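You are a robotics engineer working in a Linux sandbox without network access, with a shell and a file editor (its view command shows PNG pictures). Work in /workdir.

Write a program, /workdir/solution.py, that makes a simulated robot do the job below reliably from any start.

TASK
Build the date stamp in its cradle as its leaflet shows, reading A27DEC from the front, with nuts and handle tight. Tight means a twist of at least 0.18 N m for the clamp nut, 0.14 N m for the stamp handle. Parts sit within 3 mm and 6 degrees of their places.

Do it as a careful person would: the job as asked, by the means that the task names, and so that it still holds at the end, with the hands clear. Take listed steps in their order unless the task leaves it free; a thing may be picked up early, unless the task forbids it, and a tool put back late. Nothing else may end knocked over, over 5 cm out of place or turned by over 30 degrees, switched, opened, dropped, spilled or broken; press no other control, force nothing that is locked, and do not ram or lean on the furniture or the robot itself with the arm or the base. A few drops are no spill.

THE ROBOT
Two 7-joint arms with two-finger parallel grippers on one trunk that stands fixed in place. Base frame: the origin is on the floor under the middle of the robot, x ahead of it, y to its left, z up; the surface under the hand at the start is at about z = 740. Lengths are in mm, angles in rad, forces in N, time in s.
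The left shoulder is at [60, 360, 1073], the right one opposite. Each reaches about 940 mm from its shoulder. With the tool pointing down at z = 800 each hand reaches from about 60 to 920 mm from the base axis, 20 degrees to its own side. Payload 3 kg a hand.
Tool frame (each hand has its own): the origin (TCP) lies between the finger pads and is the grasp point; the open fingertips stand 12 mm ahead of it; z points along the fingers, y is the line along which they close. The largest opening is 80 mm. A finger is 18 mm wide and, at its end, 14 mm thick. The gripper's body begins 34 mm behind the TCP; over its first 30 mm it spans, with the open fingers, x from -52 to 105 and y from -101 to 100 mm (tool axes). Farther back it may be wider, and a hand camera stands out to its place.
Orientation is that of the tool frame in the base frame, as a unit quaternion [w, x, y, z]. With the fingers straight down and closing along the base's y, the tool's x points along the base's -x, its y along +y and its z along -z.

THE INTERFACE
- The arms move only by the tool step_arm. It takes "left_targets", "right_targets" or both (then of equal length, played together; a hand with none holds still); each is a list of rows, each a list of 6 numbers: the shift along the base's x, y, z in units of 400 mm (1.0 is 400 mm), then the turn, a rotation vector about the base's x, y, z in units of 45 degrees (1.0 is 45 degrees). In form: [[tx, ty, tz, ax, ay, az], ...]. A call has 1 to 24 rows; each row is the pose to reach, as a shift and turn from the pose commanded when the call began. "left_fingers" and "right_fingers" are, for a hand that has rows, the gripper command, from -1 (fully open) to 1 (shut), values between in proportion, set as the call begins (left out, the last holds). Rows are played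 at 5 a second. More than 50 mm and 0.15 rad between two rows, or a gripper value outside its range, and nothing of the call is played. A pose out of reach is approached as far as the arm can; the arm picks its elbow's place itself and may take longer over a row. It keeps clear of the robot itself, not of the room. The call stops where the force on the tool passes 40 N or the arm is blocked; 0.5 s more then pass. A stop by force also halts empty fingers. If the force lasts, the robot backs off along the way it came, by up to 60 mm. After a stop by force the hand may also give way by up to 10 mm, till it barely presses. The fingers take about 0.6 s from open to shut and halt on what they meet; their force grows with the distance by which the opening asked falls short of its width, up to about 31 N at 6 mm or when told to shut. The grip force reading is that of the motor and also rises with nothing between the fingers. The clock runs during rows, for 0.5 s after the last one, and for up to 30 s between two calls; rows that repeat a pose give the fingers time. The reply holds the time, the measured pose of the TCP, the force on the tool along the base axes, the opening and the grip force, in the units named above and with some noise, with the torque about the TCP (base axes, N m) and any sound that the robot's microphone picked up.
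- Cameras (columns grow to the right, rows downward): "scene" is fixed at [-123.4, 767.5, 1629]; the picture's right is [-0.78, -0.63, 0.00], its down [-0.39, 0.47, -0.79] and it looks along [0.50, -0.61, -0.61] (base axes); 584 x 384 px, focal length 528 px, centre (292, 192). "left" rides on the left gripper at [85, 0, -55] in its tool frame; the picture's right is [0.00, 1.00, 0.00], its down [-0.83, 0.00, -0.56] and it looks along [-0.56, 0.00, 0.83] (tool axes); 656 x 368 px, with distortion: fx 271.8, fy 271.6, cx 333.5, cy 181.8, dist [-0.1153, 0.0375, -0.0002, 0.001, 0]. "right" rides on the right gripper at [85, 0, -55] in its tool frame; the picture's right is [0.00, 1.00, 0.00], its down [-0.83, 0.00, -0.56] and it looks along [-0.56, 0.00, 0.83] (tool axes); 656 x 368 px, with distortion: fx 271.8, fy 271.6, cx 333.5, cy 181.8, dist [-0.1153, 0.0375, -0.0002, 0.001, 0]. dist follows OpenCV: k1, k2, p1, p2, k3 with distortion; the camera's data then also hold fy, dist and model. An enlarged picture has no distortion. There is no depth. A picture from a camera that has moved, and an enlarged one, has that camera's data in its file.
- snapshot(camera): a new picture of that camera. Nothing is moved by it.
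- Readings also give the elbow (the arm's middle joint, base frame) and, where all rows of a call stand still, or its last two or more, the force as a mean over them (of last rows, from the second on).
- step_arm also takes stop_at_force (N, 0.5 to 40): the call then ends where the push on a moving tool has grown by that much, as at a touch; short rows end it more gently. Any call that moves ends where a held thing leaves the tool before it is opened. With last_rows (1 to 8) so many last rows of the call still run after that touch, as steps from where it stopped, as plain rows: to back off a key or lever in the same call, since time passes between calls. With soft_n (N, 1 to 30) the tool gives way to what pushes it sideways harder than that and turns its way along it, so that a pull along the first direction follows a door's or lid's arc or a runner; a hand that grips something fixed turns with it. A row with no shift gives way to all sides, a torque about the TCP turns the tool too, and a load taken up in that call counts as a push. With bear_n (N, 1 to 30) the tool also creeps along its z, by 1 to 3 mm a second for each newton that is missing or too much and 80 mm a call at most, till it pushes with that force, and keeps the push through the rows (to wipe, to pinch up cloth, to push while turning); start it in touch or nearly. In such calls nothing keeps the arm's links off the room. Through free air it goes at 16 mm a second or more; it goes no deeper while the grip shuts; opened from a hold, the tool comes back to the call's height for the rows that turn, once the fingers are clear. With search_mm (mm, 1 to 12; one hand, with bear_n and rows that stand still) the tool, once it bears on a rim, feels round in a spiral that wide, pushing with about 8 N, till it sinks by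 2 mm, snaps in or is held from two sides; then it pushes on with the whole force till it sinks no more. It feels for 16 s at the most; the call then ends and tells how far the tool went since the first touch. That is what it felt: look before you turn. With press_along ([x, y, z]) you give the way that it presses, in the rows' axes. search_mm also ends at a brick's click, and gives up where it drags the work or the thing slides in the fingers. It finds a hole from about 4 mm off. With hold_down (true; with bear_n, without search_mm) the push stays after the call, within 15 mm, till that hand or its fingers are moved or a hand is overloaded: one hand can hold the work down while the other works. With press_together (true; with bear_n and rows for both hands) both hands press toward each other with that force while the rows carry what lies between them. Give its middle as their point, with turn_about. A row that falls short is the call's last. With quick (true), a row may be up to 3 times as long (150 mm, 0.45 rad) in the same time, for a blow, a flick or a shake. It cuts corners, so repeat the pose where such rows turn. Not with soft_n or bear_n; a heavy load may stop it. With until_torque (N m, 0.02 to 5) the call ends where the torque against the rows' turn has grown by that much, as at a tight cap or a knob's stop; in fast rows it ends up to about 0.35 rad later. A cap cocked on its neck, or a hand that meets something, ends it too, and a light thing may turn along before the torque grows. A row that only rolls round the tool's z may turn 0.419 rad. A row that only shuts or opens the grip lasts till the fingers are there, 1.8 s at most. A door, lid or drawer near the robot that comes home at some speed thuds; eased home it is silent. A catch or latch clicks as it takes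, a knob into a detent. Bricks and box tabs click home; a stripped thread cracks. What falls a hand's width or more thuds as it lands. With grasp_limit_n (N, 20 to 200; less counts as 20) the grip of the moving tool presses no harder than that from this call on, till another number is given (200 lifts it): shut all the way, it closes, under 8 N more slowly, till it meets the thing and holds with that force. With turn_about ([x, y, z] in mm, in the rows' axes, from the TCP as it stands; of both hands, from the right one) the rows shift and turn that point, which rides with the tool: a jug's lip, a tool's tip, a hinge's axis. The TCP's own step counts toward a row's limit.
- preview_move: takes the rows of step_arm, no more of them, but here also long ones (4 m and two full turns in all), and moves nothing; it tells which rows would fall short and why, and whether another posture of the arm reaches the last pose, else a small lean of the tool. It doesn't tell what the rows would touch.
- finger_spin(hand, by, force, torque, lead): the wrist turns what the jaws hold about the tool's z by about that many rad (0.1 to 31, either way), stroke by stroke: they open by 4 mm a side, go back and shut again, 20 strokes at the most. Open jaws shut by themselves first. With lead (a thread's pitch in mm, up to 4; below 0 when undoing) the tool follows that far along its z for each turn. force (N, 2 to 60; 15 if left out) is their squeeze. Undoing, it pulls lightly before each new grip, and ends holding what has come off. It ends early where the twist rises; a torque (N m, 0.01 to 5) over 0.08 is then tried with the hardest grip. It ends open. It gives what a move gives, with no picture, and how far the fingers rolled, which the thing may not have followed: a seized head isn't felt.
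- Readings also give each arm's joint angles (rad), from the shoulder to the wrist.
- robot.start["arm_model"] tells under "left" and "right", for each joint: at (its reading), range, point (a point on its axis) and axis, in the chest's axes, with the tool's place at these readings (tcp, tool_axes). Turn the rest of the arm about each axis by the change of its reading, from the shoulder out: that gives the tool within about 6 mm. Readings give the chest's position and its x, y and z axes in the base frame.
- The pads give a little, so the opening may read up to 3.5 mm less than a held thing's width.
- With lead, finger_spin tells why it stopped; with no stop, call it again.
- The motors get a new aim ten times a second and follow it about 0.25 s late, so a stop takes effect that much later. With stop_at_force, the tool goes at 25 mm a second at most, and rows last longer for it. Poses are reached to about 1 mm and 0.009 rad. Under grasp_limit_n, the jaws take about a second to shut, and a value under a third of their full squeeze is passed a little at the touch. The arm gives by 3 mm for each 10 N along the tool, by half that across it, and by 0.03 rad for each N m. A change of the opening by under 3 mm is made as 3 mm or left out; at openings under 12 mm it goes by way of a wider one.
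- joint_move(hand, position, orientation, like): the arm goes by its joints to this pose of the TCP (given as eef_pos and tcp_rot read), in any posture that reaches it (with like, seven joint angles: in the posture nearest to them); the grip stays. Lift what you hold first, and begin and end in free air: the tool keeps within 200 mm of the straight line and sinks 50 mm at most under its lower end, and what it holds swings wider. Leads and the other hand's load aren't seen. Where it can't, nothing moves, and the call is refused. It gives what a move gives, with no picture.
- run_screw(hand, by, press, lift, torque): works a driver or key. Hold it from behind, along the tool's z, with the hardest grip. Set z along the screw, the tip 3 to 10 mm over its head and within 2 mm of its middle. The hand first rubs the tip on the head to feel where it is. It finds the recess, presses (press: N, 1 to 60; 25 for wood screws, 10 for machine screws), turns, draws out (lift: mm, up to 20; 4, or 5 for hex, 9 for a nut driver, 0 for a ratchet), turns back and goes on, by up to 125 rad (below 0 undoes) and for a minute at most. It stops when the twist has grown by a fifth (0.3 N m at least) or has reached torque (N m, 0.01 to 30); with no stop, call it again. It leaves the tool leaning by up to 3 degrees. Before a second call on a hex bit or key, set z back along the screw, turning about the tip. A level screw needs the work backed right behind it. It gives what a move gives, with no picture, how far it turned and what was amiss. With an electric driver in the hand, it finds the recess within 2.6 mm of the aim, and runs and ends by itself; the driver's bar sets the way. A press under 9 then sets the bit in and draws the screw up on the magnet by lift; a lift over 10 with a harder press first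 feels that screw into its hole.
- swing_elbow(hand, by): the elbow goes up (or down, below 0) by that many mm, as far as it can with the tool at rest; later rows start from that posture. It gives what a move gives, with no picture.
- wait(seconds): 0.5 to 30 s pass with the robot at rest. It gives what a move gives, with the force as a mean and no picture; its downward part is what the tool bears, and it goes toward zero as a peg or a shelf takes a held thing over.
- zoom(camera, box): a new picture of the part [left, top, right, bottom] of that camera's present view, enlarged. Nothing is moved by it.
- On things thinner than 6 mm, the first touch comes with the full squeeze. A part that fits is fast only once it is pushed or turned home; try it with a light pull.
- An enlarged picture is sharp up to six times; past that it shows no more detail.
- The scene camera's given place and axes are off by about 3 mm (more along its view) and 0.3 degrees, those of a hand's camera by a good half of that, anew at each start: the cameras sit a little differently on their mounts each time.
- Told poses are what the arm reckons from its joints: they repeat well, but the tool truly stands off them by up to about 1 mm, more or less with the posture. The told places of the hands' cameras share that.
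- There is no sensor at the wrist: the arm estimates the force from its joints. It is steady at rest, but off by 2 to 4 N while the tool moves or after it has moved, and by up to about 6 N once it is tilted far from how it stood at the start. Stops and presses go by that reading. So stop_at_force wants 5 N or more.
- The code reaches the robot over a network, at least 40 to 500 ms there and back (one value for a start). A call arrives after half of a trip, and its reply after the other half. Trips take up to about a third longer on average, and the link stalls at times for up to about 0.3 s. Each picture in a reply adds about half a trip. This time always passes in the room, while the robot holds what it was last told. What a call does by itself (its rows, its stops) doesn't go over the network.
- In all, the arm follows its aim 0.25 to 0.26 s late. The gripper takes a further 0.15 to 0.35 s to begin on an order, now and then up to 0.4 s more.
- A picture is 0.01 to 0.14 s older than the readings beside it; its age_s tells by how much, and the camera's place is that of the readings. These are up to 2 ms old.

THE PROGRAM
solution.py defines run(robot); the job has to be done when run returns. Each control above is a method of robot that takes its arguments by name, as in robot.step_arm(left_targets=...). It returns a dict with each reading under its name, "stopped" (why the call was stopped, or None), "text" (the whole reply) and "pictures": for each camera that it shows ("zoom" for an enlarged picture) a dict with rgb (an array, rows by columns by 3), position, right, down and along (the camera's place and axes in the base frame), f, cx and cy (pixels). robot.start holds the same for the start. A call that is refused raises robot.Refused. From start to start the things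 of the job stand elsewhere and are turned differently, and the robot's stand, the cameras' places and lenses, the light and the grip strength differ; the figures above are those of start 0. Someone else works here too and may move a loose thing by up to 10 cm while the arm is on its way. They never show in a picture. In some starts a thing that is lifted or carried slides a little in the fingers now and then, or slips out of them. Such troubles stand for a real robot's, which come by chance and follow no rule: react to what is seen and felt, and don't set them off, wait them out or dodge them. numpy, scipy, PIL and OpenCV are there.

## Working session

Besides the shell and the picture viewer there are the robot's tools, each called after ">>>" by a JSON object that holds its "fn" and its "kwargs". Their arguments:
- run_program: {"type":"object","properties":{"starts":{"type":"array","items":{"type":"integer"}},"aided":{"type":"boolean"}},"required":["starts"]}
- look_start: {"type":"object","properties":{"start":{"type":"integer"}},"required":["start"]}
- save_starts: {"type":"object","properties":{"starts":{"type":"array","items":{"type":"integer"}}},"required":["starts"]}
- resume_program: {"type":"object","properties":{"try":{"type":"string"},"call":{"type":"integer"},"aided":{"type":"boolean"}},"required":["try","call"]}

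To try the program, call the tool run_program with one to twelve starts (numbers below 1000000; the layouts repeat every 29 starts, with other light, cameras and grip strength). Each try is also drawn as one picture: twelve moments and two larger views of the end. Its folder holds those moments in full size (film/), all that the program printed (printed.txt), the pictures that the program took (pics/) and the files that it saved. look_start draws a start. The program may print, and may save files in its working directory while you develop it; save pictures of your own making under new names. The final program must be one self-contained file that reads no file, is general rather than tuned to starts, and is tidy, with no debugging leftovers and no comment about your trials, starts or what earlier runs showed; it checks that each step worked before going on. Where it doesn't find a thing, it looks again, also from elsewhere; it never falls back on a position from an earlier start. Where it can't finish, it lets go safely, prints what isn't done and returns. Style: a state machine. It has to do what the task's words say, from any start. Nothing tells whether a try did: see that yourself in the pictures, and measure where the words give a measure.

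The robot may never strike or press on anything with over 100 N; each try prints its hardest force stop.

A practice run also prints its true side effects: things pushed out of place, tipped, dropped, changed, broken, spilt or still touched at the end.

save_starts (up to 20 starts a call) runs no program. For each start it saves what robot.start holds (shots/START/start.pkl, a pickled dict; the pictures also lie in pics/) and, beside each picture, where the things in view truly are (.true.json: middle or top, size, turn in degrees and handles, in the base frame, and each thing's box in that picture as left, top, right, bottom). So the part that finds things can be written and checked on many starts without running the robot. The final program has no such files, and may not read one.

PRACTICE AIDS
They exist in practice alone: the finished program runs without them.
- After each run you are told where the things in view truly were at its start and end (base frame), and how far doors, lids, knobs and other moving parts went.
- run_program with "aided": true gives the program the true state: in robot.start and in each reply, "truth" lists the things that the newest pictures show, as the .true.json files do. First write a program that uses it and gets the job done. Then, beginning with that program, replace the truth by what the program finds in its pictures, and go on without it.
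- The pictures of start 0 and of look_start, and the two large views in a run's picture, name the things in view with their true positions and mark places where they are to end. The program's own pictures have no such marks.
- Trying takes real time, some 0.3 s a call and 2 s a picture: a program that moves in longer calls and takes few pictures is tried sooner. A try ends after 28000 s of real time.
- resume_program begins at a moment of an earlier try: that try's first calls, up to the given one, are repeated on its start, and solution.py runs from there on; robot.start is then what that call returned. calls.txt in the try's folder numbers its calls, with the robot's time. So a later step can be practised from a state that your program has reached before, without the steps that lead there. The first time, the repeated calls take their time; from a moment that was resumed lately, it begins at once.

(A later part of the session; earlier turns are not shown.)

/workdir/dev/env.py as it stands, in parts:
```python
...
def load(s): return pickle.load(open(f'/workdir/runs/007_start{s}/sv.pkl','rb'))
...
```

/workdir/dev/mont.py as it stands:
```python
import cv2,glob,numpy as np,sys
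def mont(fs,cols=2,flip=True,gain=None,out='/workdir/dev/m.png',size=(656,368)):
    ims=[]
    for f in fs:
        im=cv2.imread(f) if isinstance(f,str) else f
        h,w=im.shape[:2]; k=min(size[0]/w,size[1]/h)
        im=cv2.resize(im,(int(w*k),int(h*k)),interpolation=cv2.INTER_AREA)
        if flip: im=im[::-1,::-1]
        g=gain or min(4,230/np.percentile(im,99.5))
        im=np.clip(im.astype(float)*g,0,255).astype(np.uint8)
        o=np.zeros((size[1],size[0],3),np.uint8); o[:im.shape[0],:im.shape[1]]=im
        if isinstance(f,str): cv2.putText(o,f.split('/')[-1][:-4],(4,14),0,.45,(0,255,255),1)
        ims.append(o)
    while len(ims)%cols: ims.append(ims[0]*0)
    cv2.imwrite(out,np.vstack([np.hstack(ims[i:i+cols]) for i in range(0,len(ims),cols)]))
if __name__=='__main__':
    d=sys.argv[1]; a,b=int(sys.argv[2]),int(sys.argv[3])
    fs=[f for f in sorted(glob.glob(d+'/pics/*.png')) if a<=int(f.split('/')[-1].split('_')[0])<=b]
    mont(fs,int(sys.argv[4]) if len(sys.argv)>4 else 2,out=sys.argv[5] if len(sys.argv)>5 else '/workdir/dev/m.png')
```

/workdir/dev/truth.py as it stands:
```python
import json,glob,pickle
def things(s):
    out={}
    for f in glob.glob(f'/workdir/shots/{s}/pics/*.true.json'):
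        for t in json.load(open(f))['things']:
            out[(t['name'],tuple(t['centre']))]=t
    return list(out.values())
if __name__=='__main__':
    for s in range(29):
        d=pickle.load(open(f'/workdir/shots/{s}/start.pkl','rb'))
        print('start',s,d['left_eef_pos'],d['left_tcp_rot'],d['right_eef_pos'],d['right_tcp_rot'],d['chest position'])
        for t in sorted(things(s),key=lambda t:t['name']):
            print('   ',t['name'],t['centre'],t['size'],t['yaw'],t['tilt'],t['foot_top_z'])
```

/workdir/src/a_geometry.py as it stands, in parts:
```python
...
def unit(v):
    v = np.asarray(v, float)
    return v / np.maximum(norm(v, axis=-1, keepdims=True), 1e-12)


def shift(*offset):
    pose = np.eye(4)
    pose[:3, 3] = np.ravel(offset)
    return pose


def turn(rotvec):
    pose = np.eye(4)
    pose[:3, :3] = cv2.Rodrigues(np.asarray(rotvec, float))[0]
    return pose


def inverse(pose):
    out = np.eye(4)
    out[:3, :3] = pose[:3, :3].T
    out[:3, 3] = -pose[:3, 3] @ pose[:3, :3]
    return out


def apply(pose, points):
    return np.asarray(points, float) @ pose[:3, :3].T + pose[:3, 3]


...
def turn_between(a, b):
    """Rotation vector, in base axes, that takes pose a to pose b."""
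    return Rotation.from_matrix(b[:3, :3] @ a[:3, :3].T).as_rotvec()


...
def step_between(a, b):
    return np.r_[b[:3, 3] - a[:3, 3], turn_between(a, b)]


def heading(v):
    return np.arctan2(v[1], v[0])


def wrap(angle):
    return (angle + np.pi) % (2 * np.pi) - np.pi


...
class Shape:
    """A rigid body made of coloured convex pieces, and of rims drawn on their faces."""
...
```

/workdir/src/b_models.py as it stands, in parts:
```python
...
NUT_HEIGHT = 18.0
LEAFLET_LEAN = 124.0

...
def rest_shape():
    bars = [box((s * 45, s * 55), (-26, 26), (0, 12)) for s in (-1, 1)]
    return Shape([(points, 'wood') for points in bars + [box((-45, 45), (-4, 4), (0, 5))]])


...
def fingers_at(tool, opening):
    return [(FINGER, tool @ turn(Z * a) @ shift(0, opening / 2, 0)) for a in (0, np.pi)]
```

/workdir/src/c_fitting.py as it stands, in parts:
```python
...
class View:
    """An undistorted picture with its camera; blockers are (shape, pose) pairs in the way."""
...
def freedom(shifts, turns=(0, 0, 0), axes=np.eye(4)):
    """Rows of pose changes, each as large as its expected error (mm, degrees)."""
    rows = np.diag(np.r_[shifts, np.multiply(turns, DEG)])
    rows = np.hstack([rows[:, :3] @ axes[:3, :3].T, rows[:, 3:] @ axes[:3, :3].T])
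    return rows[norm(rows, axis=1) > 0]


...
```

```bash
cd /workdir && sed -i 's/^LEAFLET_LEAN = 124.0/LEAFLET_LEAN = 148.0/; s/box((-45, 45), (-4, 4), (0, 5))/box((-45, 45), (-5, 5), (0, 5))/' src/b_models.py && cp solution.py dev/collect.py && python3 -c "
import pickle,json
d=pickle.load(open('shots/0/start.pkl','rb'))
print(d['arm_model']['left'])
print(d['arm_model']['right'])
print([k for k in d])
import sys; sys.path.insert(0,'dev')
from truth import things
for t in things(0): print(t)
"
```

```text
{'at': [0.24103, 0.06754, 0.08535, 1.93766, -0.00611, 1.13569, 0.33022], 'range': [[-2.86234, 2.86234], [-1.72788, 1.72788], [-2.86234, 2.86234], [0.10472, 3.03687], [-2.86234, 2.86234], [-0.57596, 3.12414], [-3.64774, 2.07694]], 'point': [[60.0, 360.0, 0.0], [60.0, 360.0, 0.0], [80.7, 354.9, 315.3], [158.7, 328.5, 309.7], [521.4, 205.3, 223.0], [521.4, 205.3, 223.0], [604.8, 176.8, 116.1]], 'axis': [[0.0, 0.0, -1.0], [0.2387, 0.9711, 0.0], [-0.0656, 0.0161, -0.9977], [0.3204, 0.9473, -0.0058], [-0.8586, 0.2929, 0.4207], [0.3228, 0.9465, -0.0002], [-0.0008, 0.0005, 1.0]], 'slides': [False, False, False, False, False, False, False], 'tcp': [604.9, 176.8, 16.1], 'tool_axes': [[-1.0, -0.0015, -0.0008], [-0.0015, 1.0, -0.0005], [0.0008, -0.0005, -1.0]]}
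{'at': [0.08657, -0.3831, 0.10455, 2.68728, 0.05236, 0.83636, 0.14765], 'range': [[-2.86234, 2.86234], [-1.72788, 1.72788], [-2.86234, 2.86234], [0.10472, 3.03687], [-2.86234, 2.86234], [-0.57596, 3.12414], [-3.64774, 2.07694]], 'point': [[60.0, -360.0, 0.0], [60.0, -360.0, 0.0], [-57.7, -370.2, 293.1], [17.4, -355.1, 323.8], [353.2, -300.5, 127.5], [353.2, -300.5, 127.5], [440.3, -287.5, 20.5]], 'axis': [[0.0, 0.0, 1.0], [-0.0864, 0.9963, 0.0], [-0.3724, -0.0323, 0.9275], [-0.1823, 0.9825, -0.039], [0.734, 0.1096, -0.6702], [-0.1478, 0.989, -0.0002], [-0.0001, -0.0002, -1.0]], 'slides': [False, False, False, False, False, False, False], 'tcp': [440.3, -287.6, -79.5], 'tool_axes': [[-1.0, -0.0007, 0.0001], [-0.0007, 1.0, -0.0002], [-0.0001, -0.0002, -1.0]]}
['stopped', 'text', 'clock', 'left_eef_pos', 'left_tcp_rot', 'left_ft_force', 'left_wrist_torque', 'left_grip_width', 'left_grasp_force', 'left_joint angles', 'left_elbow', 'right_eef_pos', 'right_tcp_rot', 'right_ft_force', 'right_wrist_torque', 'right_grip_width', 'right_grasp_force', 'right_joint angles', 'right_elbow', 'chest position', 'chest axes', 'pictures', 'arm_model']
{'name': 'type frame', 'centre': [476.0, -179.0, 762.0], 'size': [172.0, 40.0, 44.0], 'yaw': 81.0, 'tilt': 0, 'foot_top_z': [740.0, 784.0], 'box': [54, -8, 127, 4]}
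{'name': 'letter a type', 'centre': [723.0, 314.0, 756.0], 'size': [16.0, 24.0, 32.0], 'yaw': -130.0, 'tilt': 0, 'foot_top_z': [740.0, 772.0], 'box': [408, 142, 429, 165]}
{'name': 'figure two type', 'centre': [520.0, 26.0, 756.0], 'size': [16.0, 24.0, 32.0], 'yaw': -26.0, 'tilt': 0, 'foot_top_z': [740.0, 772.0], 'box': [198, -2, 227, 22]}
{'name': 'figure seven type', 'centre': [448.0, -22.0, 756.0], 'size': [16.0, 24.0, 32.0], 'yaw': 172.0, 'tilt': 0, 'foot_top_z': [740.0, 772.0]}
{'name': 'letter d type', 'centre': [726.0, 161.0, 756.0], 'size': [16.0, 24.0, 32.0], 'yaw': -143.0, 'tilt': 0, 'foot_top_z': [740.0, 772.0], 'box': [315, 143, 333, 166]}
{'name': 'letter e type', 'centre': [455.0, 88.0, 756.0], 'size': [16.0, 24.0, 32.0], 'yaw': 67.0, 'tilt': 0, 'foot_top_z': [740.0, 772.0]}
{'name': 'letter c type', 'centre': [542.0, -143.0, 756.0], 'size': [16.0, 24.0, 32.0], 'yaw': 112.0, 'tilt': 0, 'foot_top_z': [740.0, 772.0], 'box': [74, 21, 112, 47]}
{'name': 'clear cover', 'centre': [557.0, -459.0, 759.0], 'size': [172.0, 36.0, 17.0], 'yaw': 113.0, 'tilt': 7, 'foot_top_z': [740.0, 778.0]}
{'name': 'clamp nut', 'centre': [724.0, -193.0, 749.0], 'size': [27.0, 27.0, 18.0], 'yaw': 29.0, 'tilt': 0, 'foot_top_z': [740.0, 758.0], 'box': [109, 144, 129, 161]}
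{'name': 'clamp nut', 'centre': [628.0, -234.0, 749.0], 'size': [27.0, 27.0, 18.0], 'yaw': -110.0, 'tilt': 0, 'foot_top_z': [740.0, 758.0], 'box': [56, 88, 82, 108]}
{'name': 'stamp handle', 'centre': [790.0, -415.0, 755.0], 'size': [34.0, 34.0, 73.0], 'yaw': 85.0, 'tilt': 84, 'foot_top_z': [735.0, 776.0], 'box': [0, 176, 52, 193]}
{'name': 'cover rest', 'centre': [540.0, -388.0, 746.0], 'size': [110.0, 52.0, 12.0], 'yaw': -58.0, 'tilt': 0, 'foot_top_z': [740.0, 752.0]}
{'name': 'letter b type', 'centre': [640.0, 230.0, 762.0], 'size': [16.0, 24.0, 32.0], 'yaw': -90.0, 'tilt': 0, 'foot_top_z': [746.0, 778.0], 'box': [364, 92, 379, 114]}
{'name': 'figure four type', 'centre': [520.0, 170.0, 762.0], 'size': [16.0, 24.0, 32.0], 'yaw': -90.0, 'tilt': 0, 'foot_top_z': [746.0, 778.0], 'box': [321, -5, 334, 18]}
{'name': 'figure three type', 'centre': [520.0, 210.0, 762.0], 'size': [16.0, 24.0, 32.0], 'yaw': -90.0, 'tilt': 0, 'foot_top_z': [746.0, 778.0], 'box': [353, -5, 370, 19]}
{'name': 'letter holder', 'centre': [640.0, 190.0, 749.0], 'size': [200.0, 56.0, 18.0], 'yaw': -90.0, 'tilt': 0, 'foot_top_z': [740.0, 758.0], 'box': [271, 79, 415, 120]}
```

View /workdir/start0/pics/000_scene.png

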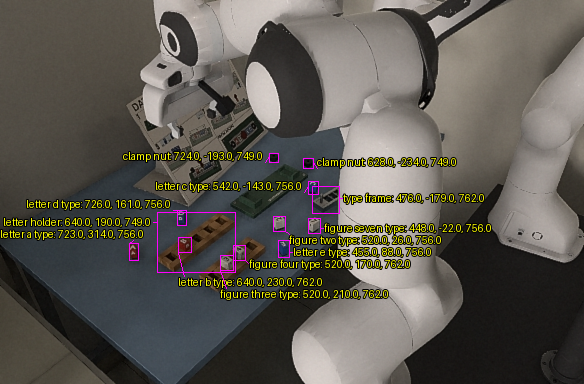

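```bash
cd /workdir && cat > dev/r1.py <<'E'
import sys; sys.path.insert(0,'dev')
from truth import things
import numpy as np
for s in range(29):
    o=[]
    for t in things(s):
        if any(k in t['name'] for k in('holder','rest','leaflet')): continue
        c=np.array(t['centre']); d=min(np.hypot(c[0]-60,c[1]-y) for y in(360,-360))
        if d>750: o.append('%s %d (%d,%d) yaw %d'%(t['name'],d,c[0],c[1],t['yaw']))
    h=[t for t in things(s) if t['name']=='letter holder']
    c=np.array(h[0]['centre'][:2])-(4,264) if h else np.zeros(2)
    print(s,c,'L%d R%d'%tuple(np.hypot(c[0]-60,c[1]-y) for y in(360,-360)),'; '.join(o))
E
python3 dev/r1.py
```

```text
0 [636. -74.] L721 R643 
1 [0. 0.] L364 R364 letter e type 804 (852,220) yaw 152; clear cover 759 (752,-46) yaw 12; clamp nut 788 (818,-144) yaw 37
2 [636. -24.] L692 R666 
3 [686. -24.] L734 R710 figure two type 793 (811,103) yaw 69; letter d type 799 (792,38) yaw 14; letter e type 799 (792,-38) yaw -155
4 [0. 0.] L364 R364 letter a type 759 (766,80) yaw -101; figure seven type 776 (775,-58) yaw -64; clamp nut 762 (795,-157) yaw -77; clamp nut 752 (811,-314) yaw -39
5 [0. 0.] L364 R364 letter a type 816 (845,136) yaw 155; letter d type 755 (799,202) yaw 51; letter e type 753 (807,263) yaw -94; letter c type 759 (819,324) yaw 163
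6 [636. -24.] L692 R666 letter a type 763 (813,234) yaw -171
7 [686. -74.] L761 R688 stamp handle 800 (859,-409) yaw -56
8 [736.  26.] L754 R778 type frame 829 (862,-148) yaw 87; figure seven type 815 (857,188) yaw 66; letter c type 763 (800,172) yaw 156; clamp nut 780 (799,-110) yaw -112
9 [0. 0.] L364 R364 stamp handle 763 (823,-392) yaw -67
10 [0. 0.] L364 R364 
11 [686. -24.] L734 R710 figure seven type 793 (793,57) yaw 43; stamp handle 813 (873,-339) yaw 126
12 [636. -24.] L692 R666 
13 [686. -74.] L761 R688 letter a type 805 (819,91) yaw 164; letter e type 822 (815,-33) yaw -41
14 [636. -74.] L721 R643 stamp handle 772 (832,-397) yaw 139
15 [0. 0.] L364 R364 
16 [736. -24.] L777 R754 letter a type 785 (820,160) yaw 67; figure two type 789 (849,369) yaw 118; stamp handle 785 (843,-422) yaw 160
17 [586. -24.] L651 R624 
18 [636. -74.] L721 R643 
19 [0. 0.] L364 R364 letter a type 820 (821,54) yaw -29; stamp handle 777 (830,-468) yaw -65
20 [686. -74.] L761 R688 figure seven type 801 (832,144) yaw 174; stamp handle 762 (814,-476) yaw 105
21 [0. 0.] L364 R364 letter a type 832 (816,11) yaw 93; letter c type 753 (807,265) yaw -172; clamp nut 787 (812,-127) yaw -91; clamp nut 753 (813,-343) yaw 46
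22 [586. -24.] L651 R624 
23 [686. -74.] L761 R688 letter d type 822 (818,40) yaw -69; clamp nut 784 (822,-175) yaw -147
24 [0. 0.] L364 R364 figure two type 771 (786,99) yaw -165; figure seven type 800 (801,-58) yaw 51; letter d type 773 (833,345) yaw -56; clamp nut 764 (812,-225) yaw 39
25 [0. 0.] L364 R364 letter c type 774 (834,358) yaw 19; clamp nut 826 (817,-28) yaw -32; clamp nut 779 (835,-274) yaw -70; stamp handle 773 (813,-182) yaw 4
26 [686. -24.] L734 R710 figure seven type 784 (789,-71) yaw 29; letter e type 753 (766,96) yaw 57; stamp handle 791 (851,-346) yaw 53
27 [736. -74.] L803 R734 letter d type 789 (802,-89) yaw 55; letter c type 760 (797,172) yaw -143; stamp handle 750 (804,-460) yaw 160
28 [636. -24.] L692 R666 
```

>>> {"fn": "save_starts", "kwargs": {"starts": [37]}}

```text
shots/37: start.pkl, pics/000_scene.true.json, pics/000_right.true.json, pics/000_left.true.json
```

```bash
cd /workdir && python3 -c "
import sys,pickle; sys.path.insert(0,'dev')
from truth import things
for s in (8,37):
    d=pickle.load(open(f'shots/{s}/start.pkl','rb')); print(d['chest position'],d['left_eef_pos'],d['right_eef_pos'],d['right_tcp_rot'])
    print([(t['name'],t['centre'],t['yaw']) for t in sorted(things(s),key=lambda t:t['name'])][:6])
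"

```

```text
[-0.1, -0.1, 1073.0] [636.3, 277.9, 1086.9] [500.4, -155.4, 1084.9] [0.0, 0.0, 1.0, 0.0]
[('clamp nut', [799.0, -110.0, 749.0], -112.0), ('clamp nut', [795.0, -235.0, 749.0], -64.0), ('clear cover', [615.0, -134.0, 748.0], -170.0), ('figure four type', [620.0, 270.0, 762.0], -90.0), ('figure holder', [620.0, 290.0, 749.0], -90.0), ('figure seven type', [857.0, 188.0, 756.0], 66.0)]
[-0.1, -0.1, 1072.9] [504.5, 254.2, 990.1] [576.6, -292.6, 988.5] [0.001, 0.002, 1.0, 0.001]
[('clamp nut', [799.0, -110.0, 749.0], -112.0), ('clamp nut', [795.0, -235.0, 749.0], -64.0), ('clear cover', [615.0, -134.0, 748.0], -170.0), ('cover rest', [700.0, -245.0, 746.0], -90.0), ('figure four type', [620.0, 270.0, 762.0], -90.0), ('figure holder', [620.0, 290.0, 749.0], -90.0)]
```

```bash
cd /workdir && cat > src/d_arm.py <<'E'
# ---------------------------------------------------------------------------
# An arm with its gripper and its camera
# ---------------------------------------------------------------------------

DOWN = turn(Y * np.pi)
MOUNT = shift(85, 0, -55) @ turn(-Y * np.arcsin(0.5625)) @ turn(Z * np.pi / 2)
ROW_UNITS = np.repeat([400, 45 * DEG], 3)
WIDEST = 80.0


def tool_pose(position, yaw=0.0, tilt=(0, 0, 0)):
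    return shift(position) @ turn(tilt) @ turn(Z * yaw) @ DOWN


def tilt_of(tool):
    """Rotation vector from straight down to the way that the fingers point."""
    axis = np.cross(-Z, tool[:3, 2])
    return unit(axis) * np.arctan2(norm(axis), -tool[2, 2])


class Arm:
    def __init__(self, robot, side):
        self.robot, self.side = robot, side
        self.sign = 1 if side == 'left' else -1
        chest = shift(robot.start['chest position'])
        chest[:3, :3] = np.transpose(robot.start['chest axes'])
        self.shoulder = apply(chest, robot.start['arm_model'][side]['point'][0])
        self.lens = robot.snapshot(camera=side)['pictures'][side]
        self.mount = MOUNT
        self.read(robot.start)
        self.aim = self.tool

    def read(self, reply):
        def reading(name):
            return np.array(reply[f'{self.side}_{name}'], float)

        self.tool = shift(reading('eef_pos'))
        self.tool[:3, :3] = Rotation.from_quat(np.roll(reading('tcp_rot'), -1)).as_matrix()
        self.joints = reading('joint angles')
        self.force, self.torque = reading('ft_force'), reading('wrist_torque')
        self.opening = float(reading('grip_width'))
        return reply

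    def coordinates(self, tool):
        """Position, tilt and yaw of a tool pose, the yaw counted within the wrist's range."""
        tilt = tilt_of(tool)
        middle = heading(tool[:3, 3] - self.shoulder) - self.sign * 45 * DEG
        yaw = middle + wrap(heading(-(turn(-tilt) @ tool)[:3, 0]) - middle)
        return np.r_[tool[:3, 3], tilt, yaw]

    def path(self, waypoints, step=40.0, angle=0.13):
        """Evenly spaced poses from the first waypoint through the others."""
        poses = []
        for start, end in zip(waypoints, waypoints[1:]):
            a, b = self.coordinates(start), self.coordinates(end)
            if norm(turn_between(start, end)) < 0.2:
                b[6] = a[6] + wrap(b[6] - a[6])
            count = int(np.ceil(max(norm(b[:3] - a[:3]) / step, norm(b[3:] - a[3:]) / angle, 1)))
            poses += [tool_pose(c[:3], c[6], c[3:6]) for c in np.linspace(a, b, count + 1)[1:]]
        return poses

    def rows(self, poses):
        rows = [(step_between(self.aim, pose) / ROW_UNITS).tolist() for pose in poses]
        return {f'{self.side}_targets': rows}

    def play(self, poses, opening=None, **options):
        """Go through poses, a row each; returns why the arm was stopped, or None."""
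        if opening is not None:
            options[f'{self.side}_fingers'] = float(np.clip(1 - 2 * opening / WIDEST, -1, 1))
        for first in range(0, len(poses), 22):
            part = poses[first:first + 22]
            stopped = self.read(self.robot.step_arm(**self.rows(part), **options))['stopped']
            miss = step_between(part[-1], self.tool)
            followed = not stopped and norm(miss[:3]) < 3 and norm(miss[3:]) < 0.03
            self.aim = part[-1] if followed and 'bear_n' not in options else self.tool
            if stopped:
                return stopped
        return None

    def move(self, *waypoints, step=40.0, rest=2, **options):
        return self.play(self.path([self.aim, *waypoints], step) + [waypoints[-1]] * rest, **options)

    def set_fingers(self, opening, **options):
        self.play([self.aim] * 5, opening, **options)

    def can_follow(self, waypoints):
        poses = self.path([self.aim, *waypoints], 600, 1.2)
        try:
            return 'every row is in reach' in self.robot.preview_move(**self.rows(poses))['text']
        except self.robot.Refused:
            return False

    def zoom(self, frame):
        picture = self.robot.zoom(camera=self.side, box=[int(v) for v in frame])['pictures']['zoom']
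        return View(picture, self.tool @ self.mount, fingers_at(self.tool, self.opening))

    def look_at(self, points):
        """An enlarged view that just takes in the points."""
        lens = self.lens
        local = apply(inverse(self.tool @ self.mount), points)
        flat = np.clip(local[:, :2] / np.maximum(local[:, 2:], 20), -1.4, 1.4)
        r2 = (flat ** 2).sum(1, keepdims=True)
        uv = flat * (1 + lens['dist'][0] * r2 + lens['dist'][1] * r2 ** 2) * lens['f']
        size = np.array(lens['rgb'].shape[1::-1])
        uv = np.clip(uv + (lens['cx'], lens['cy']), 0, size)
        half = size / 2 * np.clip((np.ptp(uv, axis=0) / size).max(), 1 / 6, 1)
        middle = np.clip((uv.min(0) + uv.max(0)) / 2, half, size - half)
        return self.zoom(np.r_[middle - half, middle + half])

    def calibrate(self):
        """Find how the camera sits on the gripper from pictures of the two open fingers."""
        fingers = [pose for _, pose in fingers_at(np.eye(4), self.opening)]
        pieces = [(apply(pose, p), colour) for pose in fingers for p, colour in FINGER.pieces]
        views = [self.look_at(apply(self.tool @ pose, box((-14, 14), (-4, 28), (-24, 16))))
                 for pose in fingers]
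        for view in views:
            view.blockers = []
        eye = shift(self.mount[:3, 3])
        pair = Shape([(apply(inverse(eye), p), colour) for p, colour in pieces], spacing=0.6)
        seen, score = fit(pair, self.tool @ eye, views, freedom((2.5, 2.5, 2.5), (0.2, 0.2, 0.2)))
        if score > 0.5:
            self.mount = eye @ inverse(seen) @ self.tool @ self.mount
        return score > 0.5


E
cat > dev/build.py <<'E'
import glob,sys
# usage: build.py [upto-letter] [extra files...]
args=sys.argv[1:]
upto=args.pop(0) if args and len(args[0])==1 else 'z'
fs=[f for f in sorted(glob.glob('/workdir/src/*.py')) if f.split('/')[-1][0]<=upto]+args
open('/workdir/solution.py','w').write('\n\n\n'.join(open(f).read().strip('\n') for f in fs)+'\n')
E
cat > dev/p1.py <<'E'
np.set_printoptions(suppress=True,precision=2,linewidth=170)
def at(x,y,z,yaw): return shift(x,y,z)@turn(Z*yaw*DEG)
def desc(T): return np.r_[T[:3,3],heading(T[:3,0])/DEG,np.arccos(np.clip(T[2,2],-1,1))/DEG]
def around(shape,pose,m): 
    lo,hi=shape.corners.min(0)-m,shape.corners.max(0)+m
    return apply(pose,box(*zip(lo,hi)))
def up(T,h): return shift(0,0,h)@T
def goto(a,T,z=880):
    a.move(up(a.aim,max(0,z-a.aim[2,3])),up(T,max(0,z-T[2,3])),T)
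def pick(a,shape,pose,grip,w,tilt=0):
    goto(a,up(pose@grip,60)); a.set_fingers(w+16)
    v=a.look_at(around(shape,pose,6)); p2,s=fit(shape,pose,[v],freedom((2,2,.3+tilt),(tilt,tilt/3,2),pose))
    print('seen',desc(p2),round(s,2))
    st=a.move(up(p2@grip,15),rest=0); st=a.move(p2@grip,step=5,stop_at_force=8)
    print(' down',st,step_between(p2@grip,a.tool)*[1,1,1,57,57,57],a.force)
    a.set_fingers(0); print(' shut',a.opening,a.force)
    hold=inverse(a.tool)@p2
    a.move(up(a.aim,60))
    v=a.look_at(around(shape,a.tool@hold,4)); p3,s=fit(shape,a.tool@hold,[v],freedom((1,1,1),(1,1,1)))
    print(' held',step_between(inverse(grip),hold)*[1,1,1,57,57,57],step_between(inverse(grip),inverse(a.tool)@p3)*[1,1,1,57,57,57],round(s,2))
    return inverse(p3)@a.tool
def put(a,goal,grip,h,w,release=True):
    T=goal@grip
    goto(a,up(T,h)); e=step_between(up(T,h),a.tool); print(' over',e*[1,1,1,57,57,57],a.force)
    T2=shift(-e[0]*.7,-e[1]*.7,0)@T
    st=a.move(up(T2,-6),step=2.5,stop_at_force=7); print(' in',st,step_between(T,a.tool)*[1,1,1,57,57,57],a.force)
    if release:
        a.set_fingers(w+12); a.move(up(a.aim,60))
def check(a,shape,pose,bl=()):
    v=a.look_at(around(shape,pose,6)); v.blockers+=bl; p,s=fit(shape,pose,[v],freedom((1,1,1),(.5,.5,1)))
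    print(' check',step_between(pose,p)*[1,1,1,57,57,57],round(s,2)); return p
def run(robot):
    L,R=Arm(robot,'left'),Arm(robot,'right')
    for a in (L,R):
        a.move(tool_pose((450,a.sign*480,1000))); print(a.calibrate(),step_between(MOUNT,a.mount)*[1,1,1,57,57,57])
    C=at(636,-74,740,-90); vs=[]
    for yaw in (-40,40):
        goto(R,tool_pose((636,-74,850),yaw*DEG)); vs.append(R.look_at(around(CRADLE,C,6)))
    C,s=fit(CRADLE,C,vs,freedom((3,3,2),(0,0,1))); print('cradle',desc(C),s)
    g=pick(R,FRAME,at(476,-179,740,-99),shift(0,0,15)@turn(Z*np.pi)@DOWN,40)
    F=C@shift(0,0,POCKET_Z); put(R,F,g,18,40); F=check(R,FRAME,F,[(CRADLE,C)])
    done=[(FRAME,F)]
    for i,(a,x,y,yaw) in enumerate([(L,723,314,-130),(R,520,26,-26),(R,448,-22,172),(L,726,161,-143),(R,455,88,67),(R,542,-143,112)]):
        o=R if a is L else L
        if abs(o.tool[1,3])<470: goto(o,tool_pose((450,o.sign*480,1000)))
        sh=TYPES[GLYPHS[TEXT[i]][0]]; print(TEXT[i])
        flip=(a is R)!=(i==4)
        g=pick(a,sh,at(x,y,740,yaw),shift(0,0,33.5)@turn(Z*np.pi*flip)@DOWN,24)
        G=F@shift((i-2.5)*SLOT_PITCH,0,TYPE_Z); put(a,G,g,36,24); check(a,sh,G,done); done.append((sh,G))
E
python3 dev/build.py d dev/p1.py
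```

```text
(no output)
```

>>> {"fn": "run_program", "kwargs": {"starts": [0]}}

```text
start 0: the program ran to its end; ended at 202 s after 112 calls; force stops 0; side effects: none; picture: runs/009_start0/film.png
truly, at the start (base frame, mm): type frame middle [476.0, -179.0, 762.0], turned 81.0 degrees; letter a type middle [723.0, 314.0, 756.0], turned -130.0 degrees; figure two type middle [520.0, 26.0, 756.0], turned -26.0 degrees; figure seven type middle [448.0, -22.0, 756.0], turned 172.0 degrees; letter d type middle [726.0, 161.0, 756.0], turned -143.0 degrees; letter e type middle [455.0, 88.0, 756.0], turned 67.0 degrees; letter c type middle [542.0, -143.0, 756.0], turned 112.0 degrees; clear cover middle [557.0, -459.0, 759.0], turned 113.0 degrees; clamp nut middle [724.0, -193.0, 749.0], turned 29.0 degrees; clamp nut middle [628.0, -234.0, 749.0], turned -110.0 degrees; stamp handle middle [790.0, -415.0, 755.0], turned 85.0 degrees; cover rest middle [540.0, -388.0, 746.0], turned -58.0 degrees; letter b type middle [640.0, 230.0, 762.0], turned -90.0 degrees; figure four type middle [520.0, 170.0, 762.0], turned -90.0 degrees; figure three type middle [520.0, 210.0, 762.0], turned -90.0 degrees; letter holder middle [640.0, 190.0, 749.0], turned -90.0 degrees
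truly, at the end (base frame, mm): type frame middle [635.0, -75.0, 782.0], turned 90.0 degrees; letter a type middle [635.0, -26.0, 772.0], turned -90.0 degrees; figure two type middle [637.0, -42.0, 788.0], turned -90.0 degrees; figure seven type middle [637.0, -60.0, 787.0], turned -90.0 degrees; letter d type middle [635.0, -84.0, 772.0], turned -90.0 degrees; letter e type middle [636.0, -104.0, 772.0], turned -90.0 degrees; letter c type middle [635.0, -121.0, 788.0], turned -90.0 degrees; clamp nut middle [724.0, -193.0, 749.0], turned 29.0 degrees; clamp nut middle [628.0, -234.0, 749.0], turned -110.0 degrees; stamp handle middle [790.0, -415.0, 755.0], turned 85.0 degrees; date stamp leaflet middle [894.0, -80.0, 873.0], turned -79.0 degrees; figure four type middle [520.0, 170.0, 762.0], turned -90.0 degrees; letter holder middle [640.0, 190.0, 749.0], turned -90.0 degrees; figure holder middle [520.0, 190.0, 749.0], turned -90.0 degrees; figure three type middle [520.0, 210.0, 762.0], turned -90.0 degrees; letter b type middle [640.0, 230.0, 762.0], turned -90.0 degrees
(right hand): the force on the tool changed by as much as was asked; the commanded pose now lies on the row's line, as far along as the tool got [ 0.23 -0.38 19.47 -0.14  0.    0.12] [ 0.3  0.8 -0.7]
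 check [-0.96 -0.54 -0.22  0.09 -0.1  -0.18] 0.44
7
seen [448.36 -21.6  739.99 172.14   0.  ] 0.71
 down None [ 0.14  0.1  -0.19 -0.01 -0.11 -0.29] [1.5 0.2 0.6]
 shut 23.1 [1.5 0.2 0.7]
 held [ 0.19 -0.12 -0.19  0.01  0.11 -0.29] [-0.16  0.15 -0.6   0.2  -0.67 -0.15] 0.75
 over [-0.09  0.57 -0.12 -0.11 -0.18  0.  ] [ 0.1 -0.1 -1.4]
 in stopped in row 9 (right hand): the force on the tool changed by as much as was asked; the commanded pose now lies on the row's line, as far along as the tool got [ 0.21 -0.23 19.38 -0.19 -0.1   0.  ] [ 0.6 -0.1 -0.2]
 check [-1.01 -0.16 -0.03  0.02 -0.12 -0.14] 0.44
D
seen [ 725.97  161.35  740.05 -142.66    0.  ] 0.67
 down None [-0.37  0.25  0.85 -0.07 -0.14  0.22] [-0.5 -0.3 -0.6]
 shut 23.1 [-0.6 -0.3 -0.6]
 held [ 0.1   0.34  0.85  0.14 -0.07  0.22] [-1.41  0.42  1.06 -0.07  0.37  0.39] 0.69
 over [ 0.17  1.06 -0.28 -0.09 -0.06 -0.06] [ 0.1 -1.7 -1.4]
 in stopped in row 14 (left hand): the force on the tool changed by as much as was asked; the commanded pose now lies on the row's line, as far along as the tool got [-0.23 -1.04  8.02 -0.25 -0.06 -0.22] [ 2.  -5.9 -2.4]
 check [-0.51  0.3   0.16 -0.14 -0.06  0.16] 0.69
E
seen [455.13  88.55 740.1   67.14   0.  ] 0.64
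 down None [-0.13  0.35  0.1   0.38 -0.16 -0.55] [ 0.5  0.1 -0.3]
 shut 23.1 [ 0.5  0.  -0.2]
 held [ 0.42 -0.22  0.1   0.    0.41 -0.55] [ 0.31 -0.02 -0.94  0.03 -0.26 -0.57] 0.63
 over [ 0.09  0.25  0.2  -0.39  0.05 -0.3 ] [-0.1  0.   0.4]
 in stopped in row 17 (right hand): the force on the tool changed by as much as was asked; the commanded pose now lies on the row's line, as far along as the tool got [ 0.29  0.45  0.6  -0.31 -0.04 -0.3 ] [1.1 0.3 1.4]
 check [-0.16  0.71  0.03 -0.18 -0.1  -0.4 ] 0.73
C
seen [ 541.58 -143.93  740.12  111.74    0.  ] 0.66
 down None [ 0.02  0.03 -0.32 -0.16 -0.03  0.18] [ 0.9 -0.7  0.6]
 shut 23.1 [ 0.7 -0.7  0.6]
 held [ 0.07 -0.02 -0.22 -0.03  0.16  0.18] [-1.28 -0.19  0.53 -0.12  0.21  0.24] 0.68
 over [-0.15 -0.29 -0.38  0.13  0.13 -0.23] [ 1.2 -1.1 -0.8]
 in stopped in row 9 (right hand): the force on the tool changed by as much as was asked; the commanded pose now lies on the row's line, as far along as the tool got [-0.05 -0.19 18.52  0.13  0.13 -0.23] [ 1.2 -0.2  0.6]
 check [ 0.29 -1.09 -0.59  0.17  0.03  0.09] 0.44
```

```bash
cd /workdir && head -24 runs/009_start0/printed.txt | sed 's/: the force on.*got//'; ls runs/009_start0/pics | head -80 | grep png | tr '\n' ' '; sed -n 1,50p runs/009_start0/calls.txt | cut -c1-110
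```

```text
True [ 0.96  0.92 -0.13  0.09 -0.01 -0.04]
True [ 1.25 -2.27 -0.59 -0.05  0.    0.06]
cradle [634.99 -75.05 739.14 -90.03   0.  ] 0.503497026762741
seen [ 475.71 -178.49  740.09  -98.96    0.  ] 0.64
 down None [-0.31 -0.31  0.21 -0.16  0.01 -0.05] [ 0.6  0.5 -0.3]
 shut 39.9 [-0.3  0.1 -0.2]
 held [-0.51 -0.34  0.21 -0.01 -0.16 -0.05] [-0.46  0.03 -0.24 -0.   -0.42  0.02] 0.59
 over [-0.12  0.4  -0.1   0.1   0.    0.  ] [ 1.8 -0.9 -2. ]
 in stopped in row 10 (right hand) [-0.02 -0.    0.5   0.1   0.    0.  ] [ 1.   0.5 -1.6]
 check [ 0.43 -0.11  0.79 -0.03 -0.02  0.01] 0.66
A
seen [ 722.74  314.47  740.19 -129.82    0.  ] 0.62
 down None [-0.34 -0.07 -0.09 -0.15  0.05 -0.13] [-0.4 -0.5  1. ]
 shut 23.1 [-0.5 -0.4  1.1]
 held [ 0.3   0.1   0.01  0.05  0.15 -0.13] [-1.11  0.44  0.16 -0.18  0.17  0.07] 0.66
 over [ 0.02 -0.41 -0.26 -0.21 -0.08 -0.05] [-0.7 -1.2 -0.9]
 in stopped in row 17 (left hand) [-0.08 -0.91 -0.66 -0.13  0.   -0.05] [-0.4 -3.6 -0.5]
 check [-0.58  1.01  0.48 -0.23 -0.09 -0.07] 0.71
2
seen [519.28  26.92 740.   -25.58   0.  ] 0.68
 down None [ 0.12 -0.42  0.2   0.09 -0.14 -0.08] [ 0.8 -0.3  0.6]
 shut 23.1 [ 1.  -0.4  0.7]
 held [-0.34 -0.24  0.1  -0.14 -0.09 -0.08] [-0.69 -0.07 -0.29 -0.31 -0.64 -0.11] 0.59
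 over [ 0.13 -0.18  0.37 -0.14  0.    0.12] [0.1 0.6 0. ]
000_left.png 000_right.png 000_scene.png 001_left.png 002_right.png 004_zoom.png 005_zoom.png 008_zoom.png 009_zoom.png 011_zoom.png 014_zoom.png 018_zoom.png 024_zoom.png 030_zoom.png 037_zoom.png 043_zoom.png 050_zoom.png 057_zoom.png 063_zoom.png 070_zoom.png 074_zoom.png 080_zoom.png 086_zoom.png 093_zoom.png 098_zoom.png 105_zoom.png 110_zoom.png 115_zoom.png 123_zoom.png 126_zoom.png 132_zoom.png 139_zoom.png 1 0.1 s snapshot
2 0.2 s snapshot
3 3.1 s step_arm
4 3.2 s zoom
5 3.3 s zoom
6 5.7 s step_arm
7 5.8 s zoom
8 5.9 s zoom
9 10.0 s step_arm
10 10.1 s zoom
11 13.8 s step_arm
12 13.9 s zoom
13 17.3 s step_arm
14 19.3 s step_arm
15 19.6 s zoom
16 20.8 s step_arm
17 22.4 s step_arm
18 24.5 s step_arm
19 25.9 s step_arm
20 26.0 s zoom
21 29.3 s step_arm
22 31.9 s step_arm
23 33.9 s step_arm
24 35.3 s step_arm
25 35.4 s zoom
26 39.9 s step_arm
27 44.9 s step_arm
28 45.7 s step_arm
29 47.7 s step_arm
30 47.8 s zoom
31 48.9 s step_arm
32 50.5 s step_arm
33 52.7 s step_arm
34 54.1 s step_arm
35 54.2 s zoom
36 57.9 s step_arm
37 62.0 s step_arm
38 63.8 s step_arm
39 65.2 s step_arm
40 65.3 s zoom
41 69.6 s step_arm
42 74.6 s step_arm
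43 76.0 s step_arm
44 78.0 s step_arm
45 78.1 s zoom
46 79.4 s step_arm
47 81.0 s step_arm
48 83.2 s step_arm
49 84.6 s step_arm
50 84.6 s zoom
```

```bash
cd /workdir && python3 -c "
import sys; sys.path.insert(0,'dev')
from mont import mont
mont(['runs/009_start0/pics/%03d_zoom.png'%i for i in (30,50,63,70,86,139)],2)"
```

```text
(no output)
```

View /workdir/dev/m.png

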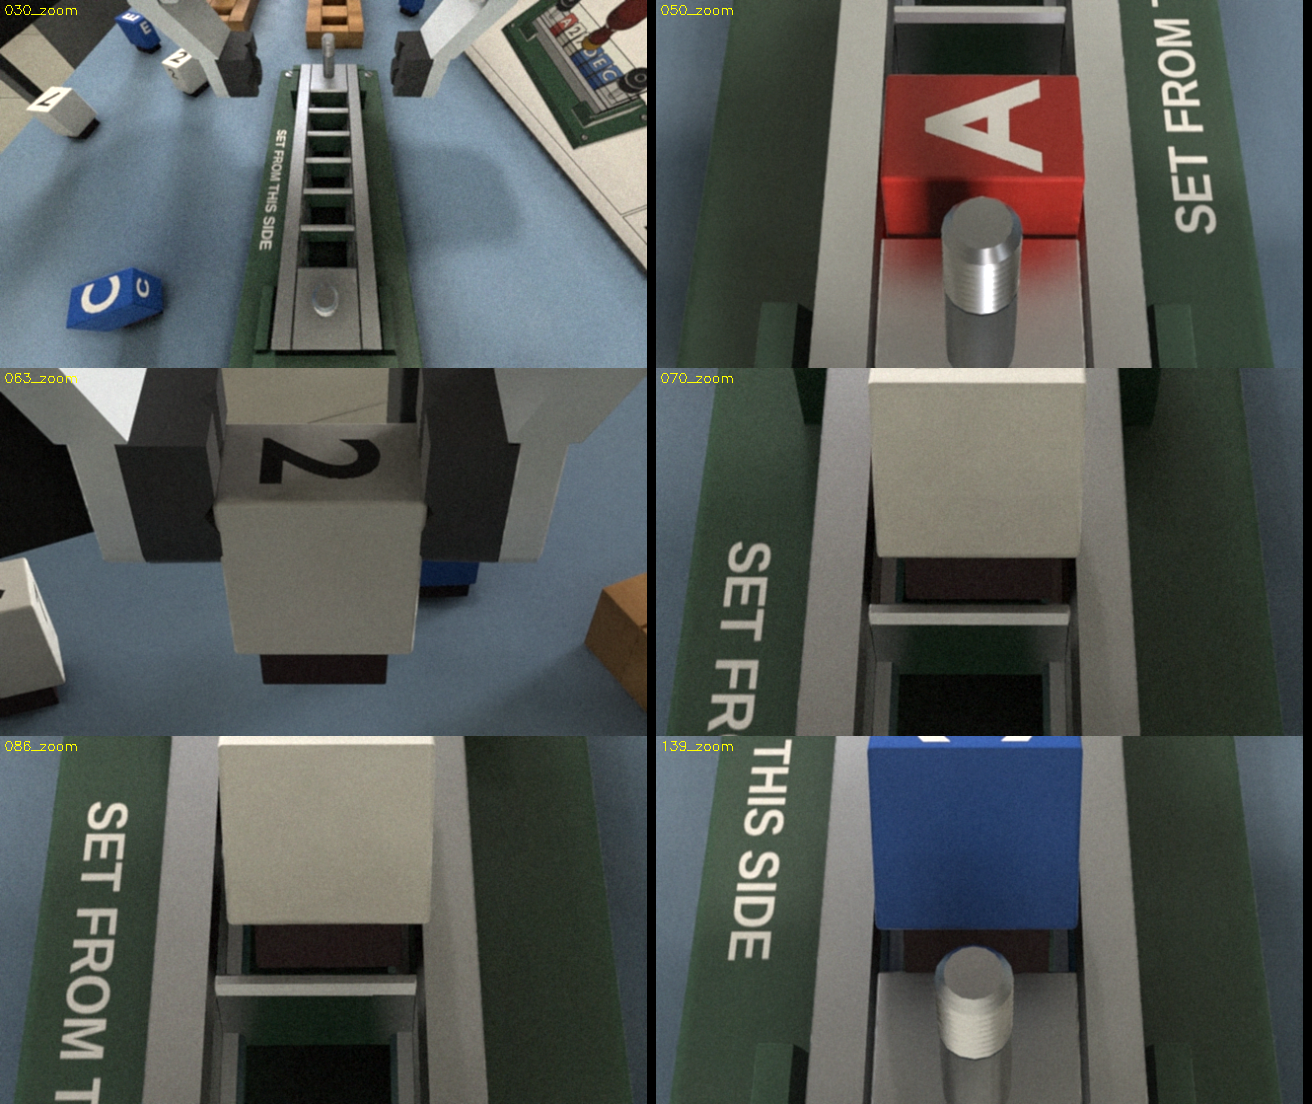

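```bash
cd /workdir && python3 - <<'E'
s=open('dev/p1.py').read()
open('dev/p0.py','w').write(s[:s.index('def pick')]+'''
import pickle
LOG=[]
_z=Arm.zoom
def _zoom(self,frame):
    picture = self.robot.zoom(camera=self.side, box=[int(v) for v in frame])['pictures']['zoom']
    LOG.append(dict(side=self.side,c=picture,tool=self.tool,mount=self.mount,opening=self.opening,tag=TAG[0]))
    return View(picture, self.tool @ self.mount, fingers_at(self.tool, self.opening))
Arm.zoom=_zoom
TAG=['']
K=np.array([1,1,1,57.3,57.3,57.3])
def dump(): pickle.dump(LOG,open('log.pkl','wb'))
''')
E
cat > dev/p2.py <<'E'
def look(a,shape,pose,m,tag):
    TAG[0]=(tag,pose); return a.look_at(around(shape,pose,m))
def pick(a,shape,pose,grip,w,name):
    goto(a,up(pose@grip,60)); a.set_fingers(w+20)
    v=look(a,shape,pose,6,name+'60'); p2,s=fit(shape,pose,[v],freedom((2,2,.3),(0,0,2),pose))
    a.move(up(p2@grip,25)); look(a,shape,p2,4,name+'25')
    a.move(p2@grip,step=5); look(a,shape,p2,4,name+'00')
    a.set_fingers(0); look(a,shape,p2,4,name+'shut')
    hold=inverse(a.tool)@p2
    a.move(up(a.aim,60)); look(a,shape,a.tool@hold,4,name+'held')
    return inverse(hold)
def run(robot):
    L,R=Arm(robot,'left'),Arm(robot,'right')
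    C=at(635,-75,740,-90)
    for a in (L,R):
        TAG[0]=('finger',None)
        a.move(tool_pose((450,a.sign*480,1000))); a.calibrate()
    for a in (L,R):
        for yaw,z in ((-90,815),(-90,900),(0,900),(0,815),(60,830)):
            goto(a,tool_pose((636,-74,z),a.sign*yaw*DEG),0); look(a,CRADLE,C,6,'cradle')
        if a is L: goto(a,tool_pose((450,a.sign*480,1000)))
    g=pick(R,FRAME,at(476,-179,740,-99),shift(0,0,15)@turn(Z*np.pi)@DOWN,40,'F')
    F=C@shift(0,0,POCKET_Z); goto(R,up(F@g,18)); R.move(up(F@g,-5),step=2.5,stop_at_force=7); R.set_fingers(55)
    look(R,FRAME,F,3,'Fset'); R.move(up(R.aim,60)); look(R,FRAME,F,3,'Fset')
    for i,(a,x,y,yaw) in enumerate([(L,723,314,-130),(R,520,26,-26)]):
        o=R if a is L else L
        if abs(o.tool[1,3])<470: goto(o,tool_pose((450,o.sign*480,1000)))
        sh=TYPES[GLYPHS[TEXT[i]][0]]; print(TEXT[i])
        g=pick(a,sh,at(x,y,740,yaw),shift(0,0,33.5)@turn(Z*np.pi*(a is R))@DOWN,24,TEXT[i])
        G=F@shift((i-2.5)*SLOT_PITCH,0,TYPE_Z); T=G@g
        goto(a,up(T,45)); look(a,sh,up(G,8),16,'slot')
        for d in [(0,y) for y in (0,.6,1.2,1.8,2.4,-.6,-1.2,-1.8,-2.4)]+[(x,0) for x in (1,2,-1,-2)]:
            S=shift(*d,0)@T
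            a.move(up(S,23)); look(a,sh,up(G,14),13,'over')
            a.move(up(S,-5),step=2.5,stop_at_force=8); e=step_between(T,a.tool); print(d,(e*K),a.force,a.torque)
            LOG[-1]['res']=e
            a.move(up(a.aim,23-e[2]),rest=0)
        a.move(up(shift(1,-2,0)@T,22))
        r=a.read(robot.step_arm(**a.rows([a.aim]*3),bear_n=8,search_mm=3)); print(r['text'][:900]); a.aim=a.tool
        print(step_between(T,a.tool)*K)
        look(a,sh,G,6,'seated')
        a.set_fingers(40); look(a,sh,G,6,'released'); a.move(up(a.aim,60))
    dump()
E
python3 dev/build.py d dev/p0.py dev/p2.py
```

```text
(no output)
```

>>> {"fn": "run_program", "kwargs": {"starts": [0]}}

```text
start 0: the program ran to its end; ended at 268 s after 193 calls; force stops 0; side effects: none; picture: runs/010_start0/film.png
truly, at the start (base frame, mm): type frame middle [476.0, -179.0, 762.0], turned 81.0 degrees; letter a type middle [723.0, 314.0, 756.0], turned -130.0 degrees; figure two type middle [520.0, 26.0, 756.0], turned -26.0 degrees; figure seven type middle [448.0, -22.0, 756.0], turned 172.0 degrees; letter d type middle [726.0, 161.0, 756.0], turned -143.0 degrees; letter e type middle [455.0, 88.0, 756.0], turned 67.0 degrees; letter c type middle [542.0, -143.0, 756.0], turned 112.0 degrees; clear cover middle [557.0, -459.0, 759.0], turned 113.0 degrees; clamp nut middle [724.0, -193.0, 749.0], turned 29.0 degrees; clamp nut middle [628.0, -234.0, 749.0], turned -110.0 degrees; stamp handle middle [790.0, -415.0, 755.0], turned 85.0 degrees; cover rest middle [540.0, -388.0, 746.0], turned -58.0 degrees; letter b type middle [640.0, 230.0, 762.0], turned -90.0 degrees; figure four type middle [520.0, 170.0, 762.0], turned -90.0 degrees; figure three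 type middle [520.0, 210.0, 762.0], turned -90.0 degrees; letter holder middle [640.0, 190.0, 749.0], turned -90.0 degrees
truly, at the end (base frame, mm): type frame middle [636.0, -75.0, 782.0], turned 90.0 degrees; letter a type middle [635.0, -27.0, 772.0], turned -90.0 degrees; figure two type middle [636.0, -46.0, 772.0], turned -90.0 degrees; figure seven type middle [448.0, -22.0, 756.0], turned 172.0 degrees; letter d type middle [726.0, 161.0, 756.0], turned -143.0 degrees; letter e type middle [455.0, 88.0, 756.0], turned 67.0 degrees; letter c type middle [542.0, -143.0, 756.0], turned 112.0 degrees; clamp nut middle [724.0, -193.0, 749.0], turned 29.0 degrees; clamp nut middle [628.0, -234.0, 749.0], turned -110.0 degrees; stamp handle middle [790.0, -415.0, 755.0], turned 85.0 degrees; date stamp leaflet middle [894.0, -80.0, 873.0], turned -79.0 degrees; letter holder middle [640.0, 190.0, 749.0], turned -90.0 degrees; figure four type middle [520.0, 170.0, 762.0], turned -90.0 degrees; figure holder middle [520.0, 190.0, 749.0], turned -90.0 degrees; letter b type middle [640.0, 230.0, 762.0], turned -90.0 degrees; figure three type middle [520.0, 210.0, 762.0], turned -90.0 degrees
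1.2, -2.1]
right_mean force: [0.44, 1.29, -2.05]
right_wrist_torque: [-0.13, -0.01, 0.01]
right_grip_width: 54.9
right_grasp_force: 0.0
right_joint angles: [-0.012, -0.339, -0.288, 2.616, -0.124, 0.853, -0.206]
right_elbow: [29.0, -383.1, 1396.9]
left joints allow a turn about the tool's z of: [3.142, -3.491]
the left tool went since the first touch: [-1.6, 0.6, -18.5]
chest position: [-0.2, 0.0, 1073.1]
chest axes: [[1.0, 0.0, 0.0], [0.0, 1.0
[ 0.23 -1.06 -0.77  0.37 -0.2   0.01]
2
(0, 0) [ 0.36  0.71 -0.91  0.08  0.08  0.44] [ 1.4 -0.6  0.6] [0.11 0.22 0.11]
(0, 0.6) [ 0.26  0.91 -0.71  0.08  0.08 -0.04] [-0.8  0.2 -1.2] [ 0.05 -0.14  0.14]
(0, 1.2) [ 0.36  1.41 -0.91  0.08  0.08 -0.04] [ 1.4  0.2 -0.2] [ 0.11  0.08 -0.03]
(0, 1.8) [ 0.26  1.21 -0.91  0.08  0.08 -0.04] [ 0.7  0.  -1.3] [0.08 0.05 0.06]
(0, 2.4) [ 0.66  1.61  9.09  0.08  0.08 -0.04] [-0.1 -1.   0.6] [-0.03  0.08  0.07]
(0, -0.6) [-0.34  0.51 -1.11  0.08  0.08 -0.04] [ 1.1 -1.2  1.4] [ 0.17  0.13 -0.04]
(0, -1.2) [ 0.16 -0.39 -1.11  0.08  0.08 -0.21] [ 0.4 -1.  -0.5] [0.18 0.02 0.05]
(0, -1.8) [ 0.56 -0.49  9.09  0.08  0.08 -0.04] [-0.1  0.3  0.2] [-0.04  0.02  0.07]
(0, -2.4) [-0.24 -3.59 18.89  0.08  0.08 -0.04] [-0.1 -0.3 -1. ] [ 0.08 -0.02  0.08]
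(1, 0) [ 0.66 -0.19 -0.91  0.08  0.08 -0.04] [-0.3 -1.   0.6] [ 0.07 -0.01  0.04]
(2, 0) [ 1.86  0.21  9.89  0.08  0.08 -0.04] [ 0.6  0.6 -0.8] [0.   0.06 0.05]
(-1, 0) [-0.44  0.01 -1.01  0.08  0.08 -0.04] [ 0.1  0.4 -1.5] [-0.01  0.07 -0.02]
(-2, 0) [-1.04 -0.19 -1.01  0.16  0.   -0.04] [ 3.2 -0.5  0.4] [0.07 0.2  0.08]
clock: 264.7
left_eef_pos: [450.0, 480.3, 1000.4]
left_tcp_rot: [0.002, 0.001, 1.0, -0.001]
left_ft_force: [-2.2, -0.4, -0.5]
left_mean force: [-2.1, -0.39, -0.38]
left_wrist_torque: [-0.04, -0.33, 0.13]
left_grip_width: 40.2
left_grasp_force: 0.1
left_joint angles: [0.445, -0.438, -0.747, 2.606, -0.375, 0.897, -0.014]
left_elbow: [13.1, 445.0, 1385.0]
right_eef_pos: [635.8, -45.5, 789.2]
right_tcp_rot: [0.003, 0.707, -0.707, 0.001]
right_ft_force: [2.1, -0.2, 0.4]
right_mean force: [0.25, 0.76, 3.69]
right_wrist_torque: [0.08, 0.26, -0.11]
right_grip_width: 23.1
right_grasp_force: 31.2
right_joint angles: [0.504, 0.73, -0.005, 1.768, 0.0, 0.649, -1.07]
right_elbow: [298.1, -229.1, 1254.0]
right joints allow a turn about the tool's z of: [3.665, -3.142]
the right tool went since the first touch: [-0.4, 0.8, -10.6]
chest position: [-0.2, 0.0, 1073.1]
chest axes: [[1.0, 0.0, 0.0], [0.0, 1.
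[ 0.86 -0.09 -1.21 -0.32  0.16 -0.21]
```

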